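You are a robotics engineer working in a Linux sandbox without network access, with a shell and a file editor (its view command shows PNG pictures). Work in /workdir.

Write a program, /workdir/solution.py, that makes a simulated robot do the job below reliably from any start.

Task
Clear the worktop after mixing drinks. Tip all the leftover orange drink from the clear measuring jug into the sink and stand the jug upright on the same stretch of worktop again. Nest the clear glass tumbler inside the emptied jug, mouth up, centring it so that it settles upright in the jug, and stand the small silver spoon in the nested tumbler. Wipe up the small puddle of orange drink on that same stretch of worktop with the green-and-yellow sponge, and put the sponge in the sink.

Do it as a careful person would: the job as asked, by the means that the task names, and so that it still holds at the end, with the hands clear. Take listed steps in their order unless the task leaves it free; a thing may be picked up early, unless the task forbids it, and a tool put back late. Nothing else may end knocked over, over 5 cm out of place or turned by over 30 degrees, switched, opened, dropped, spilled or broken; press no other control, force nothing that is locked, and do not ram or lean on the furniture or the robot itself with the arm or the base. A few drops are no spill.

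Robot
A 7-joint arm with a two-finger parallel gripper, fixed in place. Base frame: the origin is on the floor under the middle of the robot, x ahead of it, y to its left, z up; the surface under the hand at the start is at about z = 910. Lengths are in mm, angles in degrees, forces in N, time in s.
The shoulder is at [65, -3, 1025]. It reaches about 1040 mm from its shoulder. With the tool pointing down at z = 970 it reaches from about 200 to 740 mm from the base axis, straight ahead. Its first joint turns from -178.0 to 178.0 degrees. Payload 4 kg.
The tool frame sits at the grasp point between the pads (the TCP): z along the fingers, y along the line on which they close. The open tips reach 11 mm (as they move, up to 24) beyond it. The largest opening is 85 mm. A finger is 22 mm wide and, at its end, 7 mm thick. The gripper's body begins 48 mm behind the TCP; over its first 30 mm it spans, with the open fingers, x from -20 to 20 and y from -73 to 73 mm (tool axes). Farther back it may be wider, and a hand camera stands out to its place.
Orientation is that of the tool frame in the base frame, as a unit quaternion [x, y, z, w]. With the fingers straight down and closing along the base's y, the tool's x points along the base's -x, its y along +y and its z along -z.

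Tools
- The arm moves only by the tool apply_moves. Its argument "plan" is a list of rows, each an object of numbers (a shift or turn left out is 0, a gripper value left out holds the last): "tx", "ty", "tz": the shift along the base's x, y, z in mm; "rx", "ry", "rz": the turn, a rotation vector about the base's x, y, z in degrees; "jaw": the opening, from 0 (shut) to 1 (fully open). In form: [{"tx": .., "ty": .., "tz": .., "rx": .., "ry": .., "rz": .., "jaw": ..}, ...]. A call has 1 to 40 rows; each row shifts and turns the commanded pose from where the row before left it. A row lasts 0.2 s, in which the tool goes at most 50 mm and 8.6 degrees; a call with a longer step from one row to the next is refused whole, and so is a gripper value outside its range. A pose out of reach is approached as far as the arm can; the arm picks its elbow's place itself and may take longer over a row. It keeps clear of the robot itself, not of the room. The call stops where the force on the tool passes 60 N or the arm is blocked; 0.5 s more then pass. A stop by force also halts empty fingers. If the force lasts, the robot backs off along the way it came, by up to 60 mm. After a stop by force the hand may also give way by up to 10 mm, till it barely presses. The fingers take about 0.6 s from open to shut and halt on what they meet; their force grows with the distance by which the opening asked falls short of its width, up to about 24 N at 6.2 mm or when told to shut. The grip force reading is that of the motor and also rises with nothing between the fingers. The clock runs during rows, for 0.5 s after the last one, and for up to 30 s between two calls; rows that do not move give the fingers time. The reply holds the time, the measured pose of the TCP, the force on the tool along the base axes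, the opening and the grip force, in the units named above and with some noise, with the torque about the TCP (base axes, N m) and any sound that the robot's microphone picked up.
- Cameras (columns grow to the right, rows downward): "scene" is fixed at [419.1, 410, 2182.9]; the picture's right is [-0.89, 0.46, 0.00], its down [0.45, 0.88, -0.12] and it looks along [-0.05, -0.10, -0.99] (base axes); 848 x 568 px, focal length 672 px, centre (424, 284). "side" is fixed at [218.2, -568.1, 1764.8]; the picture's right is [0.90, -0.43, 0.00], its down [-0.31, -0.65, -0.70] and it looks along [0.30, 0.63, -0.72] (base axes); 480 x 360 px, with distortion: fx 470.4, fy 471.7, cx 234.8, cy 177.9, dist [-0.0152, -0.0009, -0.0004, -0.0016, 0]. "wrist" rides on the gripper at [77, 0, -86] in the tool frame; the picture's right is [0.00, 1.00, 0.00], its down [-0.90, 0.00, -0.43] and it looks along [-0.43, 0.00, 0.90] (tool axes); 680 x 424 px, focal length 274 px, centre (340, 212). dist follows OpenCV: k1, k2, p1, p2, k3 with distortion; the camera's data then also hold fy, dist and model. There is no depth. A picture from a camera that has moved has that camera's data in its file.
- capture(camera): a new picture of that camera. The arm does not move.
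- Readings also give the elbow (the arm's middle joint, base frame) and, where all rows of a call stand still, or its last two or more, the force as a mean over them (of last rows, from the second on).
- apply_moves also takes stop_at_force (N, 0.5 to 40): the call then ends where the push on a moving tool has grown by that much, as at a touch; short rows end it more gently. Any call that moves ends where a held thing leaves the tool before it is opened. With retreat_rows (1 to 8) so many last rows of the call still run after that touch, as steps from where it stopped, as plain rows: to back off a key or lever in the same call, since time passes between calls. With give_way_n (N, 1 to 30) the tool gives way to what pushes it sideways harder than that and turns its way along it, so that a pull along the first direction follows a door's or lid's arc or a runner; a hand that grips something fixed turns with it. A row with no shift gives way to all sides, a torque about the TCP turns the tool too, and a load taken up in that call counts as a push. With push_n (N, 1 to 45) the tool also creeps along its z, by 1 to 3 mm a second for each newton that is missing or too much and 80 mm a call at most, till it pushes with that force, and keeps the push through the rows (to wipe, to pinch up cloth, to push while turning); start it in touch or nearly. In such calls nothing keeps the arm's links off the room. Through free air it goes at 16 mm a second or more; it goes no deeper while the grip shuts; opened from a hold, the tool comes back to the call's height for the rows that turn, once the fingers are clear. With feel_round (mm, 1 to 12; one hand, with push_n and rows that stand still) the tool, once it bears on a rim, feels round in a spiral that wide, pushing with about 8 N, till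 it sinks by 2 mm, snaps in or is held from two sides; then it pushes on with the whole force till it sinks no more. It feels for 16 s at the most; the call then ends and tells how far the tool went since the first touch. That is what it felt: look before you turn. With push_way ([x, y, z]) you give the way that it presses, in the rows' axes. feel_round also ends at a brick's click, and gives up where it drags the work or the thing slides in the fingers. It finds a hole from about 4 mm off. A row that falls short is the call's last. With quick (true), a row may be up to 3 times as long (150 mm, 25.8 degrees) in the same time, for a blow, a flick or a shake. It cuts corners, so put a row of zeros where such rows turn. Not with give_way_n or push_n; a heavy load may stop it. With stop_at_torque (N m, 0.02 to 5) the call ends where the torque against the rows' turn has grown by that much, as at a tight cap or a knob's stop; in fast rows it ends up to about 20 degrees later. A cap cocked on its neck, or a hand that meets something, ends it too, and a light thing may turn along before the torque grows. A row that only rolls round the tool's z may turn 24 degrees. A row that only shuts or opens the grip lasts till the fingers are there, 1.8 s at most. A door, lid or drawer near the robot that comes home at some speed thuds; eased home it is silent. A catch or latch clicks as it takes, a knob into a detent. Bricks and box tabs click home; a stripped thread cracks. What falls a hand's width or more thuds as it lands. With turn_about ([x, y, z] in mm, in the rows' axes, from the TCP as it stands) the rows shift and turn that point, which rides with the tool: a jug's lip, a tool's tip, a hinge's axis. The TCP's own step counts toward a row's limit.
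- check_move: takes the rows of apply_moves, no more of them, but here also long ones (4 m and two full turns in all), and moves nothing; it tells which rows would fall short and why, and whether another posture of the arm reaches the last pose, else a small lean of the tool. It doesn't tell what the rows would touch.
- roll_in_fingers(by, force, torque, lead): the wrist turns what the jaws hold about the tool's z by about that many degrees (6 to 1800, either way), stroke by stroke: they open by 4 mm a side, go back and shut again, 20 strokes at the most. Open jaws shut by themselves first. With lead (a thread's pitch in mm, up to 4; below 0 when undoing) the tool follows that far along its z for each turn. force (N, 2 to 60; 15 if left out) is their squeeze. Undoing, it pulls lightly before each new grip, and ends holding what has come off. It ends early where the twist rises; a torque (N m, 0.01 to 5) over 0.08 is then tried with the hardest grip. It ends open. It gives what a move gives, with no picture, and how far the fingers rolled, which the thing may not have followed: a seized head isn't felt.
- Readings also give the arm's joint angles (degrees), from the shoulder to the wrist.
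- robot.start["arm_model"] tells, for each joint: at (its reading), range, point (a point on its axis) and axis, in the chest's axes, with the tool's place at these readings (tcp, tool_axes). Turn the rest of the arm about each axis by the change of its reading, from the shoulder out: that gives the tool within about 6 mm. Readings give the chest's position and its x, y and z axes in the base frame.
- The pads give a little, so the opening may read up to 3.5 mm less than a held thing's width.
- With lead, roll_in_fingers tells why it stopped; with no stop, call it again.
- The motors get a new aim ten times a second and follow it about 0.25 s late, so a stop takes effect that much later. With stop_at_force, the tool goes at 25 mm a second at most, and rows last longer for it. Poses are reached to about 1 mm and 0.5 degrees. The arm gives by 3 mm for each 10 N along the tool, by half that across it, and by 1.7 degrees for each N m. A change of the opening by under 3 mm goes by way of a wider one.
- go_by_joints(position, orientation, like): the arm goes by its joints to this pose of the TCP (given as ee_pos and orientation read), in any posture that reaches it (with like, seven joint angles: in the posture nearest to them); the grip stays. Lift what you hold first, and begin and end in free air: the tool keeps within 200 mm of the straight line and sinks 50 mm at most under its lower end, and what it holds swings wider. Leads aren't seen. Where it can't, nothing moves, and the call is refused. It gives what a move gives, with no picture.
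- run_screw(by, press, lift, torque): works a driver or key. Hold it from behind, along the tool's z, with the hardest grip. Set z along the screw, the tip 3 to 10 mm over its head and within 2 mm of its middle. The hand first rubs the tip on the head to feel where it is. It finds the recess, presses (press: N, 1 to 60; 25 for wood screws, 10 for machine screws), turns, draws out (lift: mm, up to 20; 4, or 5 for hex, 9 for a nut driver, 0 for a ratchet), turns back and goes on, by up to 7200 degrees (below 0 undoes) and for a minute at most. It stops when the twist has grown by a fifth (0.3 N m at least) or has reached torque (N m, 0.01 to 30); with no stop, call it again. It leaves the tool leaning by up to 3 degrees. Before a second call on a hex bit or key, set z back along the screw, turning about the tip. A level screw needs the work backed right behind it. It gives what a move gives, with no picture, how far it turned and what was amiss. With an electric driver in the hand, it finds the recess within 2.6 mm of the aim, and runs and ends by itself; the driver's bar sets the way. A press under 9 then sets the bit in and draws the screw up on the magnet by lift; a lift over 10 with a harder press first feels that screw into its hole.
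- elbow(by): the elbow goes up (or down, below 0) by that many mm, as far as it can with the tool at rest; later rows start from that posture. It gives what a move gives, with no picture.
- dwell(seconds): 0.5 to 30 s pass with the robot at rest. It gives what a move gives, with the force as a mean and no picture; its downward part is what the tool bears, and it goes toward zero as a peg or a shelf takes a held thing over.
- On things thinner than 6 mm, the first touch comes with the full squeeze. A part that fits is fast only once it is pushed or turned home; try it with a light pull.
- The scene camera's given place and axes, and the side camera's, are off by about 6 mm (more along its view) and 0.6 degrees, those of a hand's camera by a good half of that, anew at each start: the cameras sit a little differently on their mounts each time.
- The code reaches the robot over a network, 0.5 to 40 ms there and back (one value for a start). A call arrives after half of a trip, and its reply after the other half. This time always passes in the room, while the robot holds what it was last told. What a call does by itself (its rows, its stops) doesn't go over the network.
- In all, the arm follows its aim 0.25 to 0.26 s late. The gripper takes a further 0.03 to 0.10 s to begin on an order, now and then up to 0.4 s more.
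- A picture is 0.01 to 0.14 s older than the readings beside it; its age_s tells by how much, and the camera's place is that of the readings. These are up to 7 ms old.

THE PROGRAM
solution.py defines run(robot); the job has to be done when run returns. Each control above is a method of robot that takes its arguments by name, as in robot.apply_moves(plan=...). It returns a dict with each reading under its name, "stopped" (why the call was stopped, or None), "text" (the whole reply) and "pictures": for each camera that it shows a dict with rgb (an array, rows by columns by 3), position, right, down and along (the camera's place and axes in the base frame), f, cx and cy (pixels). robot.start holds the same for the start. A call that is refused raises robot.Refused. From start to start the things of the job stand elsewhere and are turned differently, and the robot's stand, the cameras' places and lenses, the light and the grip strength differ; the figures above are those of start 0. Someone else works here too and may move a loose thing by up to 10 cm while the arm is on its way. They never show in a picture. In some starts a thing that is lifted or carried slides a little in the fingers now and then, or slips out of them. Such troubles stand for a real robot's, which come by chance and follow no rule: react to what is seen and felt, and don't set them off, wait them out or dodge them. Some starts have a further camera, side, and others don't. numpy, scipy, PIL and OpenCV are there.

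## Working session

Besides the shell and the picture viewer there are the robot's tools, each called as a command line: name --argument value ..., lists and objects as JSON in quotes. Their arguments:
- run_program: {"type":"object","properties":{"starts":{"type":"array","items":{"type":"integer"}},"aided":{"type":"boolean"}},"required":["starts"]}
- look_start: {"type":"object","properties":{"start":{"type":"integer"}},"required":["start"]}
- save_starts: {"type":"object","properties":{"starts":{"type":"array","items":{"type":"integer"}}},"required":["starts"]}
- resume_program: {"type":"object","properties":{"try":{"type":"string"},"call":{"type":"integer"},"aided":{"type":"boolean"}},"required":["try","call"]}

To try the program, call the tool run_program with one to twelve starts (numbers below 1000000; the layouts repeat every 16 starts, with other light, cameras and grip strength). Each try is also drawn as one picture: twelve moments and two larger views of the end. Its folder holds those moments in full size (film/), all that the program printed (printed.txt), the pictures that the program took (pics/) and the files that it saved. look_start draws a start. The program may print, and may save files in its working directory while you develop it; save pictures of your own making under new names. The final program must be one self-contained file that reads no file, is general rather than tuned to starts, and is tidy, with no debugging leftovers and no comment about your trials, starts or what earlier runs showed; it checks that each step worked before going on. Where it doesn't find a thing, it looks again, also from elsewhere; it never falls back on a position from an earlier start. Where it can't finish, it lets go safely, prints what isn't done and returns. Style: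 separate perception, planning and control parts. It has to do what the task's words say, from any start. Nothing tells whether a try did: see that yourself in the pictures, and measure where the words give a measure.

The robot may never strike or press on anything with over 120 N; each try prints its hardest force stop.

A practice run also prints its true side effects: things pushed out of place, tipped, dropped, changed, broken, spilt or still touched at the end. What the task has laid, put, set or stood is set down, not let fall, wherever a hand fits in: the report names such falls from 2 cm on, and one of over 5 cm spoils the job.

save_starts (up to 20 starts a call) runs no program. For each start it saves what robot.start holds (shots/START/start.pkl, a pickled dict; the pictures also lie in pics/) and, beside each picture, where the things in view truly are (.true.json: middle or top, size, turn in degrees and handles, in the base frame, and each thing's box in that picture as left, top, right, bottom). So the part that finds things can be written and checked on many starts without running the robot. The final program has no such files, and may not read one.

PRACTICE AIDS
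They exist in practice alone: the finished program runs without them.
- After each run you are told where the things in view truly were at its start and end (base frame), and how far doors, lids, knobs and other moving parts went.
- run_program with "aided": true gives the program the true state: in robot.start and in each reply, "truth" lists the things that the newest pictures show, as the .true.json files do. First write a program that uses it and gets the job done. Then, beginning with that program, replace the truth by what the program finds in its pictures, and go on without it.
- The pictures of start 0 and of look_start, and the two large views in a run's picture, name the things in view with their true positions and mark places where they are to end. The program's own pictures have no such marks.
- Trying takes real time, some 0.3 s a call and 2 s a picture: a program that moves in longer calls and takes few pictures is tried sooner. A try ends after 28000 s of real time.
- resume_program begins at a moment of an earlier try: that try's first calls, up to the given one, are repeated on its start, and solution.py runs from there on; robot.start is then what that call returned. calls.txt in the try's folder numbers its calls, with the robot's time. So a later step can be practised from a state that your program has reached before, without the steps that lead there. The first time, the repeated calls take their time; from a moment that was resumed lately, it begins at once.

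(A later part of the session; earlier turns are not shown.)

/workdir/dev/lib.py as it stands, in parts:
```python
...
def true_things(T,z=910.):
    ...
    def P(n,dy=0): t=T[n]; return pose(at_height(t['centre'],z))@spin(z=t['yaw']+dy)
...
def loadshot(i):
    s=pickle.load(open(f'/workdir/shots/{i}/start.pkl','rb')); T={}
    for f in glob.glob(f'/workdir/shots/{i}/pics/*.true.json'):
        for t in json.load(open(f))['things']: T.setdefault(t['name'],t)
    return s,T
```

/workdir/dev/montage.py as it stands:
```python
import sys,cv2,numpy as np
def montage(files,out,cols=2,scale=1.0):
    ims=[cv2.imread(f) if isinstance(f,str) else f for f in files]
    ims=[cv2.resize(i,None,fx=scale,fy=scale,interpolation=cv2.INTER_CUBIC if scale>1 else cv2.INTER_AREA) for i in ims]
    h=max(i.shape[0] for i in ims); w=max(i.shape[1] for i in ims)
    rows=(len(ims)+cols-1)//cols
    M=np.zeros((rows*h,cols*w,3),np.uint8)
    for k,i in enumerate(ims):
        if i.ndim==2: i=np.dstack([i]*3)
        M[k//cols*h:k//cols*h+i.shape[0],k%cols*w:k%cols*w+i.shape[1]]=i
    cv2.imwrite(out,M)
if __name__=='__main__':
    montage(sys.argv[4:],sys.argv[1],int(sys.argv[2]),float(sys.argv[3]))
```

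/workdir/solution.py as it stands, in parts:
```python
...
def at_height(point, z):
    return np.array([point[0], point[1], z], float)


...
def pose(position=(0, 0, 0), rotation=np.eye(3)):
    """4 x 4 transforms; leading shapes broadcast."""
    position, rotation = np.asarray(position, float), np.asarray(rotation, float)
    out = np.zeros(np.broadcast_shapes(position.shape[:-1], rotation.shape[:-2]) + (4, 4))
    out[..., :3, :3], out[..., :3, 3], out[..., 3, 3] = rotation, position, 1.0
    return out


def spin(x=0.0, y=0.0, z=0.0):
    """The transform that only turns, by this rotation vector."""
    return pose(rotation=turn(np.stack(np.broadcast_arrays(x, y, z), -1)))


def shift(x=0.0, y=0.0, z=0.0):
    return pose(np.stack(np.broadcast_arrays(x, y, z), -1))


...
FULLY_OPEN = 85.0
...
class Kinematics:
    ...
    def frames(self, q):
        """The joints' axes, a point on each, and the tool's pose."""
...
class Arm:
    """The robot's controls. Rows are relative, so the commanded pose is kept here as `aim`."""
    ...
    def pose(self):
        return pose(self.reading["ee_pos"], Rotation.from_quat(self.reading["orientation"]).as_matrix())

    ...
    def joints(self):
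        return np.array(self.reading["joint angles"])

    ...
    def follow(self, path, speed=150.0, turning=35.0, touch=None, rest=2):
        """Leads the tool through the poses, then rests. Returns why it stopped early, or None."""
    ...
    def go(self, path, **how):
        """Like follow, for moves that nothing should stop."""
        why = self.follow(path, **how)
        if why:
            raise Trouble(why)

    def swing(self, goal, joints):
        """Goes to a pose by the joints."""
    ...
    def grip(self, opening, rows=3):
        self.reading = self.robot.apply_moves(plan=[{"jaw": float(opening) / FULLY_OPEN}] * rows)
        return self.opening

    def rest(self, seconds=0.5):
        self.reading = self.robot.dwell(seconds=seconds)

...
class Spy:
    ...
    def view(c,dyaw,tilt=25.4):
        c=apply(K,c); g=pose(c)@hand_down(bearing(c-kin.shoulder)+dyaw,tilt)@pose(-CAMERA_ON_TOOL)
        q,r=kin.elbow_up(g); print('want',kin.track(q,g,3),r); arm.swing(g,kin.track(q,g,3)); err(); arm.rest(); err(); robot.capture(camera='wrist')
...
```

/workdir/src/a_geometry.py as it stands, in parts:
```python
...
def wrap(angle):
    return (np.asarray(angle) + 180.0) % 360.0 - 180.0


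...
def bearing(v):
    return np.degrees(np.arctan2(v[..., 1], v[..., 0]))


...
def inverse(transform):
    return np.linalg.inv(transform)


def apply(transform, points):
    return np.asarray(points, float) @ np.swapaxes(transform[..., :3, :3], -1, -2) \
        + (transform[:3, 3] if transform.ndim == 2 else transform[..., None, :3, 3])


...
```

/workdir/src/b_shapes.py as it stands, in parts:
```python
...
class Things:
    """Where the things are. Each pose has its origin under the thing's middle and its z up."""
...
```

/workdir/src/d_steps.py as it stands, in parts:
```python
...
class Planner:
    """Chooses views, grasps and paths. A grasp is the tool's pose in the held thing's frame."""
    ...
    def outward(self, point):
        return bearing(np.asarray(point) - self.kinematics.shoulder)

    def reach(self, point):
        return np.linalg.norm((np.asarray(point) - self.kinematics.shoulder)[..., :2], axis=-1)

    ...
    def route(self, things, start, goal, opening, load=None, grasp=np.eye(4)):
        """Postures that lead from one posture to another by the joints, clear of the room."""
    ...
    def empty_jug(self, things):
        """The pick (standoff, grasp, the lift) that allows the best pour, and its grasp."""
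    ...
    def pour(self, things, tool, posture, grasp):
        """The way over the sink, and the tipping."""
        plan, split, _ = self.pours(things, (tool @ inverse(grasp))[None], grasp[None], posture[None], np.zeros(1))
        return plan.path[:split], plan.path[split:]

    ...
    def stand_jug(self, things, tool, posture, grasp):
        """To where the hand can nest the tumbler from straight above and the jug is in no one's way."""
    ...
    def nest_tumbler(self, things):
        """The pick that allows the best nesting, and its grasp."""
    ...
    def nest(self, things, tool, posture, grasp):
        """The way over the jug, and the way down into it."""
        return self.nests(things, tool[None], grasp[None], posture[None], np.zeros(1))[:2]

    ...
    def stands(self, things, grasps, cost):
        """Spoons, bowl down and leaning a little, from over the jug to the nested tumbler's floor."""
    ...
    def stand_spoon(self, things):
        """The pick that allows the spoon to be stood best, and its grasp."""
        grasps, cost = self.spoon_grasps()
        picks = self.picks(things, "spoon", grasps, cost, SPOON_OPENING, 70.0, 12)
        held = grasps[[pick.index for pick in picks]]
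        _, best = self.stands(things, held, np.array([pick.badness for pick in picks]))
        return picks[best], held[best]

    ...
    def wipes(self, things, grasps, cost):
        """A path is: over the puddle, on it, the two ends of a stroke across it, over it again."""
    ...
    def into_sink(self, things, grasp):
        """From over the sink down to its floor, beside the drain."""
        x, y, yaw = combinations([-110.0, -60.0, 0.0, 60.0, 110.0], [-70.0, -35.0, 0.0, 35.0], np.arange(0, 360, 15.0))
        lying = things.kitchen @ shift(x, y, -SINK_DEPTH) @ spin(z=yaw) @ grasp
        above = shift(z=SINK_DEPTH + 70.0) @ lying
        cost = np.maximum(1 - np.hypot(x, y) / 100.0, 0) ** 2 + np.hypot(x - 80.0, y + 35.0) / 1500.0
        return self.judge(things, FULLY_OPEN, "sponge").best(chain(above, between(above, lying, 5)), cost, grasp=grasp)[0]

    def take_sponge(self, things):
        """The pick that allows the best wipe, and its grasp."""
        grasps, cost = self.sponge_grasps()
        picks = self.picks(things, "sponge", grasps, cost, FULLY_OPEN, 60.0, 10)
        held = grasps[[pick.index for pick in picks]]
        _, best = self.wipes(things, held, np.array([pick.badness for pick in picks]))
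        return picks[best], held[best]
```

```bash
cd /workdir; cat src/e_control.py dev/lib.py dev/tplan.py dev/x/e3.py
```

```text
# =============================================================================================
# Control
# =============================================================================================

class Trouble(Exception):
    """A step did not go as planned; the job looks again and retries it."""


class Arm:
    """The robot's controls. Rows are relative, so the commanded pose is kept here as `aim`."""

    def __init__(self, robot):
        self.robot = robot
        self.reading = robot.start
        self.aim = self.pose

    @property
    def pose(self):
        return pose(self.reading["ee_pos"], Rotation.from_quat(self.reading["orientation"]).as_matrix())

    @property
    def joints(self):
        return np.array(self.reading["joint angles"])

    @property
    def opening(self):
        return self.reading["grip_width"]

    @property
    def force(self):
        return np.array(self.reading["contact_force"])

    def astray(self):
        """How far the tool is from its aim; a degree counts as 3 mm."""
        off = inverse(self.aim) @ self.pose
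        return np.linalg.norm(off[:3, 3]) + 3.0 * np.linalg.norm(turn_vector(off[:3, :3]))

    @staticmethod
    def row(a, b):
        step = np.concatenate([b[:3, 3] - a[:3, 3], turn_vector(b[:3, :3] @ a[:3, :3].T)])
        return dict(zip(("tx", "ty", "tz", "rx", "ry", "rz"), map(float, step)))

    def follow(self, path, speed=150.0, turning=35.0, touch=None, rest=2):
        """Leads the tool through the poses, then rests. Returns why it stopped early, or None."""
        stops = [self.aim]
        for goal in np.reshape(path, (-1, 4, 4)):
            step = np.array(list(self.row(stops[-1], goal).values()))
            seconds = max(np.linalg.norm(step[:3]) / speed, np.linalg.norm(step[3:]) / turning)
            stops += list(between(stops[-1], goal, max(1, int(np.ceil(seconds / 0.2 - 0.05)))))
        stops += [stops[-1]] * rest
        options = {"stop_at_force": touch} if touch else {}
        for first in range(0, len(stops) - 1, 40):
            part = stops[first:first + 41]
            self.reading = self.robot.apply_moves(plan=[self.row(a, b) for a, b in zip(part, part[1:])], **options)
            self.aim = part[-1]
            why = self.reading["stopped"] or ("the arm fell short" if self.astray() > 20.0 else None)
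            if why:
                self.aim = self.pose
                return why
        return None

    def go(self, path, **how):
        """Like follow, for moves that nothing should stop."""
        why = self.follow(path, **how)
        if why:
            raise Trouble(why)

    def swing(self, goal, joints):
        """Goes to a pose by the joints."""
        self.reading = self.robot.go_by_joints(
            position=goal[:3, 3].tolist(), orientation=Rotation.from_matrix(goal[:3, :3]).as_quat().tolist(),
            like=joints.tolist())
        self.aim = goal
        if self.reading["stopped"] or self.astray() > 20.0:
            self.aim = self.pose
            raise Trouble(self.reading["stopped"] or "the arm fell short")

    def grip(self, opening, rows=3):
        self.reading = self.robot.apply_moves(plan=[{"jaw": float(opening) / FULLY_OPEN}] * rows)
        return self.opening

    def rest(self, seconds=0.5):
        self.reading = self.robot.dwell(seconds=seconds)
import sys,pickle,glob,time,os,json
sys.path.insert(0,'/workdir/dev')
from montage import montage
def DEBUG(*a): print('   #',*a)
for _f in sorted(glob.glob('/workdir/src/[a-e]*.py')): exec(compile(open(_f).read(),_f,'exec'))
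np.set_printoptions(precision=1,suppress=True,linewidth=170)
def things(rep): return {a['name']:a for a in rep.get('truth') or []}
def trueK(T):
    sk=T['sink bowl inside']; return pose(at_height(sk['top'],910))@spin(z=sk['yaw'])
def loadlog(d):
    L=pickle.load(open(glob.glob(f'/workdir/runs/{d}*/log.pkl')[0],'rb')); w=85; V=[]; T={}
    for i,(*_,r) in enumerate(L):
        w=r.get('grip_width',w); T={**T,**things(r)}
        for c,p in r.get('pictures',{}).items():
            if c=='side': continue
            v=View(p,min(w,85) if c=='wrist' else None); v.T=T; v.call=i; v.opening=w; V.append(v)
    return L,V
def u8(x): return np.clip(x,0,255).astype(np.uint8)
def bgr(x): return u8(x)[::-1,:,::-1]
def true_things(T,z=910.):
    K=trueK(T); th=Things(K)
    def P(n,dy=0): t=T[n]; return pose(at_height(t['centre'],z))@spin(z=t['yaw']+dy)
    th.jug=P('measuring jug',180)@shift(14); th.tumbler=P('tumbler'); th.spoon=P('spoon')
    c=np.array(T['sponge']['corners']); e=[c[1]-c[0],c[2]-c[1]]; e=max(e,key=lambda a:np.hypot(*a[:2]))
    th.sponge=pose(at_height(T['sponge']['centre'],z))@spin(z=bearing(e))
    th.puddle=K@shift(392,-160); th.puddle_radius=30.
    th.bystanders=[(*apply(K,[893,48,0])[:2],r,h) for r,h in((60,25),(38,60),(12,127))]+[(*apply(K,[x,212,0])[:2],14 if x<790 else 28,18) for x in range(580,880,35)]
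    return th
def loadshot(i):
    s=pickle.load(open(f'/workdir/shots/{i}/start.pkl','rb')); T={}
    for f in glob.glob(f'/workdir/shots/{i}/pics/*.true.json'):
        for t in json.load(open(f))['things']: T.setdefault(t['name'],t)
    return s,T
from lib import *
def desc(G): z=G[:3,2]; return 'tilt %.0f'%np.degrees(np.arccos(-z[2]))
def sim(s,th,verbose=True):
    P=Planner(s); K=inverse(th.kitchen); out=[]; step='jug'
    try:
        t0=time.time()
        pick,G=P.empty_jug(th); out.append('jug b%.1f %s at %.0f'%(pick.badness,desc(G),bearing(G[:3,3]))); step='pour'
        pl,sp,_=P.pours(th,(pick.path[-1]@inverse(G))[None],G[None],pick.joints[-1][None],np.zeros(1)); lip=apply(K@pl.path[-1]@inverse(G),[JUG_SPOUT,0,JUG_HEIGHT])
        out.append('pour b%.1f lip %s'%(pl.badness,lip.round())); step='stand'
        sd=P.stand_jug(th,pl.path[sp-1],pl.joints[sp-1],G); th=replace(th,jug=sd.path[-1]@inverse(G)); out.append('stand b%.1f %s r%.0f'%(sd.badness,apply(K,th.jug[:3,3])[:2].round(),P.reach(th.jug[:3,3]))); step='tumbler'
        try: pick,G=P.nest_tumbler(th)
        except NoPlan:
            step='fetch'; pick,G=P.fetch_tumbler(th); step='near'; sd=P.bring_near(th,'tumbler',pick.path[-1],pick.joints[-1],G); th=replace(th,tumbler=sd.path[-1]@inverse(G))
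            out.append('FETCH b%.1f %s b%.1f r%.0f'%(pick.badness,desc(G),sd.badness,P.reach(th.tumbler[:3,3]))); step='tumbler2'; pick,G=P.nest_tumbler(th)
        a,b=P.nest(th,pick.path[-1],pick.joints[-1],G); out.append('tum b%.1f %s over %s'%(pick.badness,desc(G),desc(a[-1]))); th=replace(th,tumbler=th.jug.copy()); step='spoon'
        pick,G=P.stand_spoon(th); pl,_=P.stands(th,G[None],np.zeros(1)); r=P.route(th,pick.joints[-1],pl.joints[0],12,'spoon',G)
        out.append('spoon b%.1f %s; b%.1f %s route %d'%(pick.badness,desc(G),pl.badness,desc(pl.path[0]),len(r))); th=replace(th,spoon=None); step='sponge'
        pick,G=P.take_sponge(th); w,_=P.wipes(th,G[None],np.zeros(1)); step='sink'; sk=P.into_sink(th,G)
        r=P.route(th,pick.joints[-1],w.joints[0],50,'sponge',G); r2=P.route(th,w.joints[-1],sk.joints[0],50,'sponge',G)
        out.append('sponge b%.1f %s wipe b%.1f sink b%.1f routes %d %d'%(pick.badness,desc(G),w.badness,sk.badness,len(r),len(r2))); step=None
    except NoPlan as e: out.append(f'FAIL at {step}: {e}')
    if verbose or step: print(' | '.join(out),'t%.0f'%(time.time()-t0))
    return step
if __name__=='__main__':
    for i in map(int,sys.argv[1:]) if sys.argv[1:] else range(16):
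        s,T=loadshot(i); print(i,end=' '); sim(s,true_things(T))

import pickle,time
class Spy:
    def __init__(s,r): s.r=r; s.start=r.start; s.Refused=r.Refused; s.log=[('start',{},r.start)]
    def __getattr__(s,n):
        def f(**k):
            t=time.time(); rep=getattr(s.r,n)(**k); s.log.append((n,k,rep))
            if 'ee_pos' in rep: print(len(s.log)-1,n[:5],'dt %.1f'%(time.time()-t),rep['clock'],rep['ee_pos'],'F',rep['contact_force'],rep['torque'],'w',rep['grip_width'],rep['grasp_force'],'q',[round(a) for a in rep['joint angles']],rep['stopped'] or '')
            return rep
        return f
def things(rep): return {a['name']:a for a in rep.get('truth') or []}
def run(robot):
    np.set_printoptions(precision=1,suppress=True,linewidth=160)
    robot=Spy(robot); T=things(robot.start); arm=Arm(robot); kin=Kinematics(robot.start)
    sk=T['sink bowl inside']; K=pose(at_height(sk['top'],910))@spin(z=sk['yaw'])
    def err(): print('     err',(arm.pose-arm.aim)[:3,3],turn_vector(arm.pose[:3,:3]@arm.aim[:3,:3].T))
    def view(c,dyaw,tilt=25.4):
        c=apply(K,c); g=pose(c)@hand_down(bearing(c-kin.shoulder)+dyaw,tilt)@pose(-CAMERA_ON_TOOL)
        q,r=kin.elbow_up(g); print('want',kin.track(q,g,3),r); arm.swing(g,kin.track(q,g,3)); err(); arm.rest(); err(); robot.capture(camera='wrist')
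    view([120,-80,400],0); view([400,-130,400],70); view([430,60,400],0,35); view([620,0,400],0,35); view([800,-80,400],0,35); view([780,-220,400],-50); view([600,-170,400],-70)
    robot.capture(camera='scene')
    a=arm.aim=arm.aim
    g=pose([500,100,1150])@hand_down(10); q,_=kin.elbow_up(g); arm.swing(g,q); err()
    for sp,d in ((200,[0,0,-100]),(200,[100,0,0]),(200,[0,-100,0]),(200,[-100,0,100]),(50,[0,0,-50]),(20,[0,0,-20]),(20,[3,0,0]),(20,[0,3,0]),(20,[-1,-1,0]),(200,[0,0,70])):
        arm.go(pose(d)@arm.aim,speed=sp,rest=0); print('  move',sp,d); err(); arm.rest(); err(); arm.rest(1); err()
    sp=T['spoon']; c=np.array(sp['centre']); 
    for dy in (90,):
        yaw=sp['yaw']+dy; g=pose(c)@hand_down(yaw,40)@shift(30,0,-90)
        g[2,3]=max(g[2,3],985); q,_=kin.elbow_up(g); print(q)
        arm.swing(shift(z=120)@g,kin.elbow_up(shift(z=120)@g)[0]); arm.go(g); arm.rest(); robot.capture(camera='wrist')
    robot.capture(camera='side')
    pickle.dump(robot.log,open('log.pkl','wb'))
```

```bash
cd /workdir; cat src/c1_views.py; cat dev/t2.py dev/montage.py; cat shots/2/pics/*scene.true.json | head -c 5000
```

```text
# =============================================================================================
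# Perception
# =============================================================================================

def blur(image, sigma):
    return cv2.GaussianBlur(image, (0, 0), sigma)


def blur_where(image, where, sigma):
    """A blur that takes in only the pixels `where`."""
    weight = where.astype(np.float32)
    if image.ndim == 3:
        return blur(image * weight[..., None], sigma) / (blur(weight, sigma)[..., None] + 1e-4)
    return blur(image * weight, sigma) / (blur(weight, sigma) + 1e-4)


def shrink(mask, pixels):
    disc = cv2.getStructuringElement(cv2.MORPH_ELLIPSE, (2 * pixels + 1,) * 2)
    return cv2.erode(mask.astype(np.uint8), disc, borderValue=0) > 0


@dataclass
class Grid:
    """A level raster: columns run along a frame's x, rows along its y."""
    frame: np.ndarray
    xs: np.ndarray
    ys: np.ndarray

    @classmethod
    def over(cls, frame, x_range, y_range, cell):
        return cls(frame, np.arange(*x_range, cell), np.arange(*y_range, cell))

    @classmethod
    def around(cls, centre, half, cell):
        return cls.over(pose(at_height(centre, 0)), (-half, half + cell / 2), (-half, half + cell / 2), cell)

    @property
    def cell(self):
        return self.xs[1] - self.xs[0]

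    def place(self, column, row, z):
        column, row = np.broadcast_arrays(column, row)
        points = apply(self.frame, np.stack([self.xs[0] + column * self.cell, self.ys[0] + row * self.cell,
                                             0.0 * row], -1))
        points[..., 2] = z
        return points

    def index(self, points):
        """Column and row, not rounded."""
        return (apply(inverse(self.frame), points)[..., :2] - [self.xs[0], self.ys[0]]) / self.cell

    def points(self, z):
        return self.place(np.arange(len(self.xs)), np.arange(len(self.ys))[:, None], z)


class View:
    """One picture and its camera. `fix` corrects the camera's given place, in its own frame."""

    def __init__(self, picture, opening=None, fix=np.eye(4)):
        self.rgb = np.asarray(picture["rgb"], np.float32)
        self.given = pose(picture["position"], np.stack([picture[k] for k in ("right", "down", "along")], 1))
        self.focal, self.centre = picture["f"], np.array([picture["cx"], picture["cy"]]) - 0.5
        self.fix = fix
        self.on_wrist = opening is not None
        self.clear = np.ones(self.rgb.shape[:2], np.uint8)
        if self.on_wrist:
            self.blank_fingers(opening)

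    @property
    def camera(self):
        return self.given @ self.fix

    @property
    def place(self):
        return self.camera[:3, 3]

    def blank_fingers(self, opening):
        tip, half = fingertip(opening), opening / 2
        parts = [(11, [(half, tip), (half + 8, tip), (half, tip - 40), (half + 9, tip - 40)]),
                 (19, [(half, tip - 42), (half + 10, tip - 42), (half - 4, tip - 55), (8, -72), (40, -72)]),
                 (12, [(half, tip - 40), (half + 31, tip - 45), (70, -72), (30, -72)]),
                 (19, [(0, -58), (20, -58), (0, -72), (20, -72)])]
        mount = pose(CAMERA_ON_TOOL) @ spin(y=-CAMERA_PITCH) @ spin(z=90.0)
        for (width, outline), side in itertools.product(parts, (-1, 1)):
            corners = apply(inverse(mount), [(x, side * y, z) for y, z in outline for x in (-width, width)])
            pixels = self.centre + self.focal * corners[:, :2] / corners[:, 2:]
            cv2.fillConvexPoly(self.clear, cv2.convexHull(pixels.astype(np.int32)), 0)
        self.clear = cv2.erode(self.clear, np.ones((25, 25), np.uint8))

    def project(self, points):
        local = apply(inverse(self.camera), points)
        depth = local[..., 2:]
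        return np.where(depth > 5.0, self.centre + self.focal * local[..., :2] / np.maximum(depth, 5.0), -1e3)

    def lift(self, pixels, z, fix=None):
        """Where the rays through these pixels meet the level z."""
        camera = self.camera if fix is None else self.given @ fix
        flat = (np.asarray(pixels, float) - self.centre) / self.focal
        rays = flat @ camera[:3, :2].T + camera[:3, 2]
        return camera[:3, 3] + rays * (z - camera[2, 3]) / rays[..., 2:]

    def flatten(self, grid, z, image=None, steepest=62.0):
        """The picture as it would lie on the level z, and where it can be trusted."""
        points = grid.points(z)
        pixels = self.project(points).astype(np.float32)
        flat = cv2.remap(self.rgb if image is None else image, pixels, None, cv2.INTER_LINEAR,
                         borderMode=cv2.BORDER_REPLICATE)
        seen = cv2.remap(self.clear, pixels, None, cv2.INTER_NEAREST) > 0
        return flat, seen & (unit(self.place - points)[..., 2] > np.cos(np.radians(steepest)))


def log_grey(rgb):
    return np.log(rgb.mean(-1) + 12.0)


def grain(flat, seen, fine=0.7, coarse=6.0):
    """The stone's speckle, free of shading and exposure."""
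    grey = log_grey(flat)
    return np.where(seen, blur_where(grey, seen, fine) - blur_where(grey, seen, coarse), 0).astype(np.float32)


def summit(scores):
    """Column, row and value of the highest score, to a fraction of a cell."""
    row, column = np.unravel_index(np.argmax(scores), scores.shape)

    def refine(line, k):
        if not 0 < k < len(line) - 1:
            return float(k)
        return k + 0.5 * (line[k - 1] - line[k + 1]) / min(line[k - 1] - 2 * line[k] + line[k + 1], -1e-9)

    return refine(scores[row], column), refine(scores[:, column], row), float(scores[row, column])


def match_speckle(a, b, grid, z, reach, size=18):
    """Pixels of two views that show the same patches of the worktop, at most `reach` mm apart."""
    layers = []
    for view in (a, b):
        flat, seen = view.flatten(grid, z, steepest=55.0)
        layers += [grain(flat, seen), seen]
    grain_a, seen_a, grain_b, seen_b = layers
    slack = int(np.ceil(reach / grid.cell))
    edge, pairs = size + slack, []
    for row in range(edge, len(grid.ys) - edge, 2 * size):
        for column in range(edge, len(grid.xs) - edge, 2 * size):
            inner = np.s_[row - size:row + size + 1, column - size:column + size + 1]
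            outer = np.s_[row - edge:row + edge + 1, column - edge:column + edge + 1]
            if seen_a[inner].all() and seen_b[outer].mean() > 0.9 and grain_a[inner].std() > 0.07:
                x, y, likeness = summit(cv2.matchTemplate(grain_b[outer], grain_a[inner], cv2.TM_CCOEFF_NORMED))
                if likeness > 0.55 and max(abs(x - slack), abs(y - slack)) < slack - 0.5:
                    pairs.append((column, row, column + x - slack, row + y - slack))
    pairs = np.reshape(pairs, (-1, 4))
    return a.project(grid.place(*pairs.T[:2], z)), b.project(grid.place(*pairs.T[2:], z))


def small_move(x):
    return pose(x[:3], turn(x[3:6]))


def calibrate_wrist(views, kitchen):
    """The error of the hand camera's mount, and the worktop's height: those that make the stone's
    speckle lie in the same place in all the views."""
    grid = Grid.over(kitchen, (SINK_PLATE[1], FAR_END), (FRONT_EDGE, BACK_WALL), 1.4)
    x = np.zeros(7)
    for reach in (26.0, 4.0):
        matches = [(a, b, *match_speckle(a, b, grid, kitchen[2, 3] + x[6], reach))
                   for a, b in itertools.combinations(views, 2)]

        def misfit(x):
            fix, z = small_move(x), kitchen[2, 3] + x[6]
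            gaps = [(a.lift(pa, z, fix) - b.lift(pb, z, fix))[:, :2].ravel() for a, b, pa, pb in matches]
            return np.concatenate(gaps + [0.3 * x / [4, 4, 4, 0.5, 0.5, 0.5, 5]])

        for scale in (3.0, 0.4):
            x = optimize.least_squares(misfit, x, loss="cauchy", f_scale=scale).x
        for view in views:
            view.fix = small_move(x)
    DEBUG('wrist', x.round(2), len(misfit(x)) // 2, np.median(np.abs(misfit(x))).round(2))
    return small_move(x), kitchen[2, 3] + x[6]


def calibrate_scene(scene, views, kitchen):
    """The error of the fixed camera's place, from the calibrated hand camera's views."""
    grid, z = Grid.over(kitchen, (SINK_PLATE[1], FAR_END), (FRONT_EDGE, BACK_WALL), 2.2), kitchen[2, 3]
    x = np.zeros(6)
    for reach in (45.0, 7.0):
        matches = [(view, *match_speckle(view, scene, grid, z, reach, size=14)) for view in views]
        places = np.concatenate([view.lift(pixels, z) for view, pixels, _ in matches])
        pixels = np.concatenate([pixels for _, _, pixels in matches])

        def misfit(x):
            gaps = (scene.lift(pixels, z, small_move(x)) - places)[:, :2].ravel()
            return np.concatenate([gaps, 0.5 * x / [6, 6, 12, 0.6, 0.6, 0.6]])

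        for scale in (10.0, 0.8):
            x = optimize.least_squares(misfit, x, loss="cauchy", f_scale=scale).x
        scene.fix = small_move(x)
    DEBUG('scene', x.round(2), len(places), np.median(np.abs(misfit(x))).round(2))
    return scene.fix
from lib import *
ims=[];J=[]
for d,sel in (('004',[2,4,5,6,7,8]),('002',[11,12,13])):
    L,V=loadlog(d); K=trueK(V[0].T); W=[v for v in V if v.on_wrist]
    fix,z=calibrate_wrist(W[1:8] if d=='004' else W[1:],K)
    for v in W: v.fix=fix
    sp=V[0].T['spoon']; F=pose(at_height(sp['centre'],910))@spin(z=sp['yaw'])
    g=Grid.over(F,(-110,110),(-28,28),0.28)
    for k in sel:
        f,s=W[k].flatten(g,918); f=u8(f*1.2).copy(); c=apply(inverse(F),W[k].place)
        for x in range(-100,101,20): cv2.line(f,(int((x+110)/.28),0),(int((x+110)/.28),14),(255,0,0),1)
        for x in range(0,786,8): cv2.line(f,(x,100),(x+1,100),(0,255,255),1)
        f=bgr(f).copy(); cv2.putText(f,str(c.round()),(5,20),0,0.6,(0,255,255),1); ims.append(f)
    if d=='002':
        j=V[0].T['measuring jug']; F=pose(at_height(j['centre'],910))@spin(z=j['yaw']+180)@shift(14)
        for k,zz in ((5,1055),(6,1055),(3,1055),(5,925)):
            g=Grid.over(F,(-120,90),(-80,80),0.4); f,s=W[k].flatten(g,zz); f=u8(f*1.3).copy()
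            for a in range(0,360,6): cv2.circle(f,tuple(np.round(g.index(apply(F,(59.5 if zz>1000 else 48)*heading(a)))).astype(int)),1,(255,0,0),-1)
            for x in range(-120,90,10): cv2.line(f,(int((x+120)/.4),195),(int((x+120)/.4),205),(0,255,255),1)
            J.append(bgr(f))
montage(ims,'../view/a.png',2); montage(J,'../view/b.png',2)
import sys,cv2,numpy as np
def montage(files,out,cols=2,scale=1.0):
    ims=[cv2.imread(f) if isinstance(f,str) else f for f in files]
    ims=[cv2.resize(i,None,fx=scale,fy=scale,interpolation=cv2.INTER_CUBIC if scale>1 else cv2.INTER_AREA) for i in ims]
    h=max(i.shape[0] for i in ims); w=max(i.shape[1] for i in ims)
    rows=(len(ims)+cols-1)//cols
    M=np.zeros((rows*h,cols*w,3),np.uint8)
    for k,i in enumerate(ims):
        if i.ndim==2: i=np.dstack([i]*3)
        M[k//cols*h:k//cols*h+i.shape[0],k%cols*w:k%cols*w+i.shape[1]]=i
    cv2.imwrite(out,M)
if __name__=='__main__':
    montage(sys.argv[4:],sys.argv[1],int(sys.argv[2]),float(sys.argv[3]))
{"time_s": 0.0, "things": [{"name": "sponge", "centre": [616.0, 421.0, 926.0], "corners": [[654.0, 383.0, 927.0], [637.0, 470.0, 939.0], [578.0, 459.0, 913.0], [595.0, 371.0, 913.0]], "top_z": 942.0, "box": [308, 398, 363, 451]}, {"name": "sink bowl inside", "top": [207.0, 631.0, 740.0], "size": [436.0, 346.0], "yaw": -45.0}, {"name": "measuring jug", "centre": [682.0, 110.0, 982.0], "size": [173.0, 120.0, 145.0], "yaw": 17.0, "tilt": 0, "foot_top_z": [910.0, 1055.0], "handles": [[759.0, 133.0, 990.0]], "box": [176, 274, 256, 355]}, {"name": "sink bowl", "centre": [208.0, 633.0, 752.0], "size": [468.0, 381.0, 316.0], "yaw": -45.0, "tilt": 0, "foot_top_z": [594.0, 910.0], "box": [436, 289, 670, 494]}, {"name": "right sink unit worktop", "top": [661.0, 170.0, 910.0], "size": [697.0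, 596.0], "yaw": -45.0}, {"name": "tumbler", "centre": [549.0, 222.0, 956.0], "size": [80.0, 78.0, 92.0], "yaw": 170.0, "tilt": 0, "foot_top_z": [910.0, 1002.0], "box": [281, 302, 326, 344]}, {"name": "spoon", "centre": [569.0, -64.0, 919.0], "size": [189.0, 39.0, 18.0], "yaw": -177.0, "tilt": 0, "foot_top_z": [910.0, 928.0], "handles": [[595.0, -62.0, 918.0]], "box": [194, 201, 264, 258]}]}
```

View /workdir/start0/pics/000_scene.png

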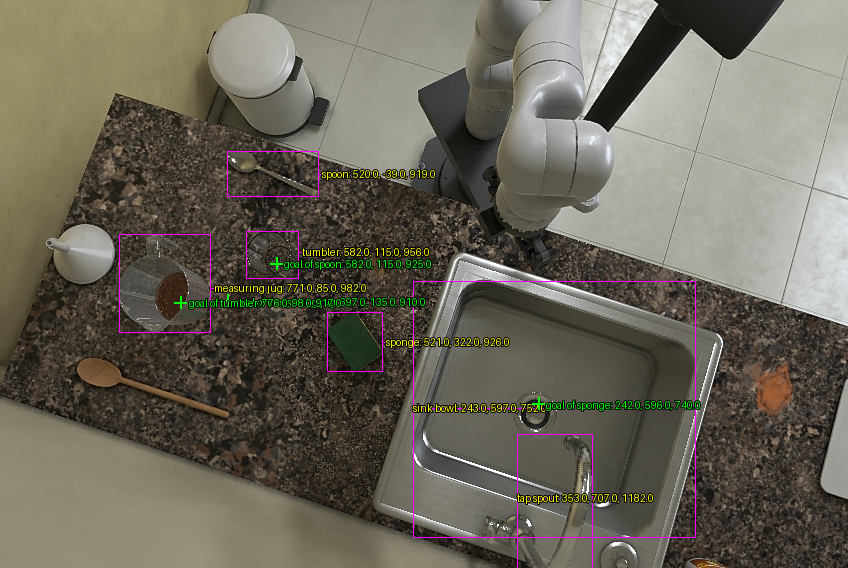

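```bash
cd /workdir/dev; python3 tplan.py; cat > t3.py <<'E'
from lib import *
for i in range(16):
    s,T=loadshot(i); th=true_things(T); P=Planner(s); K=inverse(th.kitchen)
    print(i,'base',apply(K,[0,0,910])[:2],'sh',apply(K,P.kinematics.shoulder),'jug',apply(K,th.jug[:3,3])[:2],'r%.0f'%P.reach(th.jug[:3,3]),'spout rel outward %.0f'%wrap(bearing(th.jug[:3,0])-P.outward(th.jug[:3,3])),'sink r%.0f'%P.reach(th.kitchen[:3,3]), 'tum',apply(K,th.tumbler[:3,3])[:2],'r%.0f'%P.reach(th.tumbler[:3,3]),'spoon r%.0f'%P.reach(th.spoon[:3,3]),'sponge r%.0f'%P.reach(th.sponge[:3,3]))
print(P.kinematics.low,P.kinematics.high)
E
python3 t3.py
```

```text
0 jug b0.2 tilt 30 at -154 | pour b0.2 lip [113. -44.  60.] | stand b1.1 [ 713. -146.] r583 | tum b0.0 tilt nan over tilt 10 | spoon b0.0 tilt 10; b0.0 tilt 66 route 2 | sponge b0.0 tilt 0 wipe b0.0 sink b0.0 routes 1 1 t1
1 jug b0.3 tilt 30 at 146 | pour b0.5 lip [112. -43. 170.] | stand b0.1 [ 593. -226.] r450 | tum b0.0 tilt 0 over tilt nan | spoon b0.0 tilt 10; b0.0 tilt 66 route 2 | sponge b0.2 tilt 20 wipe b0.0 sink b0.0 routes 1 1 t1
2 FAIL at jug: no clear way t0
3 jug b0.1 tilt 4 at -105 | pour b0.9 lip [-25. -55. 170.] | stand b0.1 [ 653. -226.] r478 | tum b0.0 tilt 0 over tilt 0 | spoon b0.0 tilt 10; b0.1 tilt 66 route 2 | sponge b0.0 tilt 0 wipe b0.0 sink b0.0 routes 1 1 t1
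4 FAIL at jug: nothing within reach t0
5 FAIL at jug: nothing within reach t0
6 jug b0.3 tilt 40 at 155 | pour b0.2 lip [ 66. -61.  60.] | stand b0.5 [ 693. -226.] r548 | FETCH b0.3 tilt 20 b0.0 r363 | tum b0.0 tilt 0 over tilt 0 | spoon b0.0 tilt 10; b0.0 tilt 66 route 2 | sponge b0.6 tilt 40 wipe b0.0 sink b0.0 routes 1 2 t1
7 jug b0.3 tilt 40 at 140 | pour b0.1 lip [ 66. -61.  60.] | stand b2.6 [ 753. -226.] r617 | tum b0.0 tilt 0 over tilt 10 | spoon b0.3 tilt 12; b0.0 tilt 66 route 3 | sponge b0.5 tilt 30 wipe b0.0 sink b0.0 routes 1 1 t1
8 jug b0.6 tilt 40 at 65 | pour b0.2 lip [115. -55.  60.] | stand b0.1 [ 593. -226.] r513 | FETCH b0.6 tilt 37 b0.1 r528 | tum b0.0 tilt 0 over tilt 0 | spoon b0.1 tilt 20; b0.0 tilt 56 route 2 | sponge b0.0 tilt 0 wipe b0.0 sink b0.0 routes 1 1 t1
9 jug b0.3 tilt 30 at -154 | pour b0.2 lip [115. -52.  60.] | stand b0.6 [ 573. -226.] r429 | FETCH b0.3 tilt 20 b0.0 r531 | tum b0.0 tilt 0 over tilt 0 | spoon b0.0 tilt 10; b0.0 tilt 66 route 2 | sponge b0.0 tilt 0 wipe b0.0 sink b0.0 routes 1 1 t1
10 FAIL at jug: nothing within reach t0
11 jug b0.2 tilt 30 at 139 | pour b0.2 lip [ 69. -68.  60.] | stand b0.1 [ 593. -206.] r481 | tum b0.0 tilt 0 over tilt 0 | spoon b0.0 tilt 10; b0.0 tilt 66 route 2 | sponge b0.0 tilt 10 wipe b0.0 sink b0.0 routes 1 1 t1
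12 jug b0.2 tilt 30 at -139 | pour b0.3 lip [111. -41.  60.] | stand b0.2 [ 593. -226.] r460 | tum b0.0 tilt 0 over tilt 0 | spoon b0.0 tilt 10; b0.0 tilt 66 route 3 | sponge b0.0 tilt 0 wipe b0.0 sink b0.0 routes 1 1 t1
13 jug b0.1 tilt 15 at -152 | pour b0.7 lip [112. -44.  60.] | stand b0.2 [ 593. -146.] r503 | tum b0.0 tilt 0 over tilt 0 | spoon b0.0 tilt 10; b0.1 tilt 66 route 2 | sponge b0.2 tilt 20 wipe b0.0 sink b0.0 routes 1 1 t1
14 jug b0.3 tilt 40 at 145 | pour b0.8 lip [ 24. -49. 170.] | stand b0.6 [ 573. -126.] r551 | FETCH b0.5 tilt 30 b0.3 r362 | tum b0.0 tilt 0 over tilt 10 | spoon b0.0 tilt 10; b0.1 tilt 66 route 3 | sponge b0.0 tilt 0 wipe b0.0 sink b0.0 routes 1 1 t1
15 FAIL at jug: nothing within reach t0
0 base [ 250.3 -592.6] sh [ 292.8 -550.   114.7] jug [729.5  25.4] r722 spout rel outward 62 sink r623 tum [580.5 -99.7] r534 spoon r462 sponge r562
1 base [ 300.5 -642.8] sh [ 342.9 -600.3  114.7] jug [645.7  91.2] r755 spout rel outward 114 sink r691 tum [606.  -34.6] r624 spoon r633 sponge r758
2 base [ 299.8 -592.6] sh [ 342.2 -550.2  114.8] jug [697.7 -44.9] r618 spout rel outward -173 sink r648 tum [531.  -47.4] r537 spoon r513 sponge r697
3 base [ 250. -543.] sh [ 250.  -483.   114.9] jug [652.8  -1. ] r628 spout rel outward -141 sink r544 tum [ 514. -114.] r454 spoon r776 sponge r602
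4 base [ 200. -543.] sh [ 200.  -483.   115.1] jug [744.2  49.2] r761 spout rel outward -125 sink r523 tum [544.  77.] r657 spoon r695 sponge r485
5 base [ 200. -593.] sh [ 200.1 -533.   114.8] jug [702.8  -8. ] r727 spout rel outward -137 sink r569 tum [564.  41.] r680 spoon r687 sponge r560
6 base [ 250.3 -643.5] sh [ 292.9 -601.   114.7] jug [688.7  -9.9] r711 spout rel outward -101 sink r669 tum [338.  110.3] r713 spoon r438 sponge r881
7 base [ 250. -643.] sh [ 250.1 -583.1  114.8] jug [665.6  66.4] r771 spout rel outward -43 sink r634 tum [425.   2.] r611 spoon r521 sponge r858
8 base [ 200.1 -642.8] sh [ 242.8 -600.5  114.9] jug [637.7  32.6] r746 spout rel outward 107 sink r648 tum [431.3 227.7] r849 spoon r715 sponge r610
9 base [ 250.3 -592.6] sh [ 292.6 -550.1  114.7] jug [682.5  74.2] r736 spout rel outward 85 sink r623 tum [509.1 164. ] r746 spoon r538 sponge r596
10 base [ 200.1 -593.3] sh [ 242.5 -550.9  114.8] jug [645.7  71.4] r742 spout rel outward 123 sink r602 tum [614.5 -74.2] r605 spoon r792 sponge r668
11 base [ 200. -543.] sh [ 200.2 -483.   114.8] jug [686.   51.5] r722 spout rel outward -46 sink r523 tum [434. -22.] r517 spoon r614 sponge r678
12 base [ 250. -593.] sh [ 250.1 -533.   114.5] jug [607.3  87. ] r715 spout rel outward 33 sink r589 tum [403.  13.] r567 spoon r591 sponge r538
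13 base [ 250.3 -592.6] sh [ 292.7 -550.1  114.7] jug [545.3  61.1] r661 spout rel outward 33 sink r623 tum [328.1 -21.2] r530 spoon r578 sponge r704
14 base [ 249.6 -642.8] sh [ 291.9 -600.2  114.6] jug [680.8   5.7] r720 spout rel outward 153 sink r667 tum [388.9 209.3] r815 spoon r577 sponge r660
15 base [ 200. -593.] sh [ 200.1 -532.9  114.9] jug [705.3 -73.7] r683 spout rel outward 149 sink r569 tum [604.  87.] r740 spoon r513 sponge r592
[-175. -126. -175.    2. -175. -117. -175.] [175. 126. 175. 145. 175. 117. 175.]/workdir/dev/tplan.py:2: RuntimeWarning: invalid value encountered in arccos
  def desc(G): z=G[:3,2]; return 'tilt %.0f'%np.degrees(np.arccos(-z[2]))
```

```bash
cd /workdir; cat > dev/x/spy.py <<'E'

import pickle,time
np.set_printoptions(precision=1,suppress=True,linewidth=160)
def DEBUG(*a): print('#',*a)
class Spy:
    def __init__(s,r): s.r=r; s.start=r.start; s.Refused=r.Refused; s.log=[('start',{},r.start)]; s.T={}; s.note(r.start); s.t0=time.time()
    def note(s,rep):
        for a in rep.get('truth') or []: s.T[a['name']]=a
    def __getattr__(s,n):
        def f(**k):
            rep=getattr(s.r,n)(**k); s.log.append((n,k,rep)); s.note(rep)
            if 'ee_pos' in rep:
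                snd=[l for l in rep['text'].split('\n') if 'sound' in l.lower() or 'heard' in l.lower()]
                print(len(s.log)-1,n[:5],rep['clock'],rep['ee_pos'],'F',rep['contact_force'],rep['torque'],'w',rep['grip_width'],rep['grasp_force'],'q',[round(a) for a in rep['joint angles']],rep['stopped'] or '',*snd)
            else: print(len(s.log)-1,n,k)
            return rep
        return f
    def save(s): pickle.dump(s.log,open('log.pkl','wb'))
def true_things(T,z=910.):
    sk=T['sink bowl inside']; K=pose(at_height(sk['top'],910))@spin(z=sk['yaw']); th=Things(K)
    def P(n,dy=0): t=T[n]; return pose(at_height(t['centre'],z))@spin(z=t.get('yaw',0)+dy)
    th.jug=P('measuring jug',180)@shift(14); th.tumbler=P('tumbler'); th.spoon=P('spoon')
    c=np.array(T['sponge']['corners']); e=[c[1]-c[0],c[2]-c[1]]; e=max(e,key=lambda a:np.hypot(*a[:2]))
    th.sponge=pose(at_height(T['sponge']['centre'],z))@spin(z=bearing(e))
    th.puddle=K@shift(392,-160); th.puddle_radius=30.
    th.bystanders=[(*apply(K,[893,48,0])[:2],r,h) for r,h in((60,25),(38,60),(12,127))]+[(*apply(K,[x,212,0])[:2],14 if x<790 else 28,18) for x in range(580,880,35)]
    return th
E
cat > dev/x/e4.py <<'E'

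def run(robot):
    robot=Spy(robot)
    try: job(robot)
    finally: robot.save()
def job(robot):
    arm=Arm(robot); P=Planner(robot.start); th=true_things(robot.T)
    def shot(*cams):
        for c in cams or ('wrist','scene'): robot.capture(camera=c)
    def tr(*n):
        for a in n: print('   T',a,{k:v for k,v in robot.T[a].items() if k not in('name','box','handles')})
    def travel(goal,q,opening,load=None,G=np.eye(4)):
        r=P.route(th,arm.joints,q,opening,load,G)
        for v in r[:-1]: arm.swing(P.kinematics.frames(v)[2],v)
        arm.swing(goal,q)
    def refresh(name):
        shot(); new=getattr(true_things(robot.T),name); old=getattr(th,name)
        print('   moved',name,(new-old)[:3,3],wrap(bearing(new[:3,0])-bearing(old[:3,0]))); setattr(th,name,new); return new@inverse(old)
    def pick(name,plan,G,opening):
        arm.grip(opening); travel(plan.path[0],plan.joints[0],opening); D=refresh(name); path=D@plan.path
        arm.go(path[0],speed=40); return path
    # jug
    plan,G=P.empty_jug(th); path=pick('jug',plan,G,JUG_OPENING)
    arm.go(path[1],speed=40,touch=8); arm.rest(1); arm.grip(0,5); arm.go(path[2],speed=40); arm.rest(1); arm.go(path[3:],speed=80); arm.rest(2); shot(); tr('measuring jug')
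    over,tip=P.pour(th,arm.aim,arm.joints,G); arm.go(over,speed=120,turning=30); arm.rest(2); shot(); tr('measuring jug')
    for k,p in enumerate(tip):
        arm.go(p,speed=100,turning=15,rest=0)
        if k>=3: arm.rest(2); shot(); tr('measuring jug')
    arm.go(np.concatenate([tip[-2::-1],over[-1:]]),speed=120,turning=30); arm.rest(2); shot(); tr('measuring jug')
    sd=P.stand_jug(th,arm.aim,arm.joints,G); arm.go(sd.path[:-1],speed=120,turning=30); shot(); tr('measuring jug')
    print(arm.follow(shift(z=-10)@sd.path[-1],speed=15,touch=2.5)); arm.rest(); arm.grip(JUG_OPENING,4)
    arm.go(arm.aim@shift(z=-45),speed=60); arm.go(shift(z=40)@arm.aim); th.jug=sd.path[-1]@inverse(G); refresh('jug'); tr('measuring jug')
    # tumbler
    plan,G=P.nest_tumbler(th); path=pick('tumbler',plan,G,FULLY_OPEN)
    arm.go(path[1]@shift(z=-22),speed=60); shot('wrist'); print(arm.follow(path[1],speed=15,touch=3)); shot(); tr('tumbler'); arm.grip(0,5); arm.go(path[2],speed=40); arm.rest(1); shot(); tr('tumbler')
    over,down=P.nest(th,arm.aim,arm.joints,G); arm.go(over,speed=100,turning=30); shot(); tr('tumbler','measuring jug')
    arm.go(down,speed=50,touch=4); shot(); tr('tumbler')
    print(arm.follow(shift(z=-45)@arm.aim,speed=12,touch=3)); arm.rest(); shot('wrist','scene','side'); tr('tumbler','measuring jug')
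    arm.go(shift(z=1.5)@arm.aim); arm.grip(FULLY_OPEN,4); arm.rest(); shot(); tr('tumbler','measuring jug')
    arm.go(shift(z=110)@arm.aim,speed=60); refresh('tumbler'); tr('tumbler','measuring jug')
    # spoon
    plan,G=P.stand_spoon(th); path=pick('spoon',plan,G,SPOON_OPENING)
    arm.go(path[1]@shift(z=-10),speed=60); print(arm.follow(path[1]@shift(z=5),speed=10,touch=3)); arm.rest(); arm.go(shift(z=2)@arm.aim); arm.grip(0,6); shot(); tr('spoon')
    G=inverse(th.spoon)@arm.pose; arm.go(path[2],speed=50); shot(); tr('spoon')
    pl,_=P.stands(th,G[None],np.zeros(1)); travel(pl.path[0],pl.joints[0],12,'spoon',G); shot(); tr('spoon')
    arm.go(shift(z=20)@pl.path[-1],speed=60); print(arm.follow(shift(z=-12)@pl.path[-1],speed=10,touch=1.5)); shot(); tr('spoon')
    arm.grip(SPOON_OPENING+15,4); shot(); tr('spoon'); arm.go(arm.aim@shift(z=-50),speed=50); arm.go(shift(z=60)@arm.aim); shot(); tr('spoon','tumbler','measuring jug'); th.spoon=None
    th.bystanders.append((*th.jug[:2,3],70,225))
    # sponge
    plan,G=P.take_sponge(th); path=pick('sponge',plan,G,FULLY_OPEN)
    arm.go(path[1],speed=50); arm.grip(SPONGE_SQUEEZE,5); shot(); tr('sponge'); arm.go(path[2],speed=60); shot(); tr('sponge')
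    w,_=P.wipes(th,G[None],np.zeros(1)); travel(w.path[0],w.joints[0],50,'sponge',G); shot()
    arm.go(shift(z=12)@w.path[1],speed=60); print(arm.follow(shift(z=-12)@w.path[1],speed=10,touch=4)); arm.rest(); shot(); tr('sponge')
    dz=arm.aim[2,3]-w.path[1][2,3]
    for k in range(3):
        arm.go(shift(z=dz)@w.path[2],speed=60,rest=0); arm.go(shift(z=dz)@w.path[3],speed=60,rest=0); 
    shot(); tr('sponge')
    arm.go(shift(z=90)@arm.aim); sk=P.into_sink(th,G); travel(sk.path[0],sk.joints[0],50,'sponge',G); shot()
    arm.go(shift(z=20)@sk.path[-1],speed=100); print(arm.follow(shift(z=-15)@sk.path[-1],speed=12,touch=2)); arm.grip(FULLY_OPEN,4); shot(); tr('sponge'); arm.go(sk.path[0],speed=120)
    v=P.view(th,th.puddle[:3,3],250); travel(v.path[0],v.joints[0],85); shot()
E
cat > dev/build.sh <<'E'
#!/bin/bash
cd /workdir; cat src/[a-e]*.py dev/x/spy.py "$@" > solution.py; python3 -m py_compile solution.py && echo built
E
chmod +x dev/build.sh; dev/build.sh dev/x/e4.py
```

```text
built
```

run_program --starts '[12]' --aided true

```text
start 12: the program crashed; ended at 143 s after 104 calls; force stops 0; side effects: sponge was laid on the spill, not wiped over it; picture: runs/005_start12/film.png
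truly, at the start (base frame, mm): sponge middle [596.0, -50.0, 927.0]; sink bowl inside top [593.0, 250.0, 740.0], turned -90.0 degrees; measuring jug middle [666.0, -358.0, 982.0], turned -177.0 degrees; sink bowl middle [595.0, 250.0, 752.0], turned -90.0 degrees; right sink unit worktop top [588.0, -398.0, 910.0], turned -90.0 degrees; tumbler middle [606.0, -153.0, 956.0], turned -58.0 degrees; spoon middle [501.0, -393.0, 919.0], turned 67.0 degrees
truly, at the end (base frame, mm): sponge middle [596.0, -50.0, 927.0]; sink bowl inside top [593.0, 250.0, 740.0], turned -90.0 degrees; measuring jug middle [355.0, -354.0, 982.0], turned -139.0 degrees; sink bowl middle [595.0, 250.0, 752.0], turned -90.0 degrees; right sink unit worktop top [588.0, -398.0, 910.0], turned -90.0 degrees; tumbler middle [367.0, -343.0, 960.0], turned -59.0 degrees; spoon middle [500.0, -393.0, 919.0], turned 67.0 degrees; sink unit cupboard drawer middle [525.0, -443.0, 788.0], slid to 0.0 (shut 0.0, open 475.0); funnel middle [646.0, -650.0, 972.0], turned -90.0 degrees; wooden spoon middle [798.0, -470.0, 918.0], turned -90.0 degrees
truly, parts that move: sink unit cupboard drawer slides from 0 (shut) to 475 (open) mm: 0 at the start, 0 to 0 on the way, 0 at the end; tap spout turns from 0 (shut) to 60 (open) degrees: 0 at the start, 0 to 0 on the way, 0 at the end; tap lever turns from 0 (shut) to 40 (open) degrees: -0 at the start, -0 to -0 on the way, -0 at the end
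 30.5 0.2 q [-43, 20, 8, 64, -3, 96, 1] 
92 go_by 131.0 [475.3, -453.9, 1065.0] F [0.5, -0.1, -0.6] [-0.04, 0.0, -0.02] w 30.5 0.0 q [-52, 54, 2, 18, -10, 113, -64] 
93 go_by 132.6 [474.5, -454.0, 994.8] F [0.6, 0.0, 0.2] [-0.05, -0.01, -0.03] w 30.5 0.0 q [-52, 50, 2, 38, -10, 96, -61] 
94 capture {'camera': 'wrist'}
95 capture {'camera': 'scene'}
   moved spoon [0. 0. 0.] 0.0
96 apply 133.9 [474.6, -454.1, 995.0] F [0.7, -0.1, -0.9] [-0.03, 0.02, 0.01] w 30.5 0.1 q [-52, 50, 2, 38, -10, 96, -61] 
97 apply 135.8 [476.7, -450.1, 944.7] F [0.0, 0.6, -0.4] [-0.03, -0.01, -0.05] w 30.5 0.2 q [-51, 51, 2, 47, -10, 87, -60] 
98 apply 138.1 [477.0, -449.4, 935.0] F [-1.1, 0.0, 0.3] [-0.03, 0.01, 0.01] w 30.6 0.2 q [-51, 51, 2, 48, -10, 86, -60] stopped in row 8: the force on the tool changed by as much as was asked; the commanded pose now lies on the row's line, as far along as the tool got
stopped in row 8: the force on the tool changed by as much as was asked; the commanded pose now lies on the row's line, as far along as the tool got
99 dwell 139.1 [477.0, -449.5, 935.0] F [-0.3, 0.0, 0.2] [0.0, 0.03, 0.0] w 30.4 0.2 q [-51, 51, 2, 48, -10, 86, -60] 
100 apply 140.2 [477.1, -449.4, 937.0] F [0.9, -0.1, 0.5] [0.01, -0.04, 0.03] w 30.4 0.1 q [-51, 51, 2, 48, -10, 86, -60] 
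101 apply 142.4 [477.0, -449.4, 938.0] F [0.7, 0.1, 3.1] [-0.01, -0.01, 0.01] w 0.1 18.1 q [-51, 51, 2, 48, -10, 86, -60] 
102 capture {'camera': 'wrist'}
103 capture {'camera': 'scene'}
   T spoon {'centre': [500.0, -393.0, 919.0], 'size': [189.0, 39.0, 18.0], 'yaw': 67.0, 'tilt': 2, 'foot_top_z': [909.0, 928.0]}
104 apply 143.5 [475.1, -447.7, 945.0] F [0.6, -0.7, 1.1] [-0.01, 0.04, 0.04] w 0.1 22.3 q [-51, 50, 2, 48, -10, 87, -60] stopped in row 3: the held thing left the tool; the commanded pose is now the measured one
Traceback (most recent call last):
  File "solution.py", line 976, in run
    try: job(robot)
         ~~~^^^^^^^
  File "solution.py", line 1016, in job
    G=inverse(th.spoon)@arm.pose; arm.go(path[2],speed=50); shot(); tr('spoon')
                                  ~~~~~~^^^^^^^^^^^^^^^^^^
  File "solution.py", line 928, in go
    raise Trouble(why)
<run_path>.Trouble: stopped in row 3: the held thing left the tool; the commanded pose is now the measured one
```

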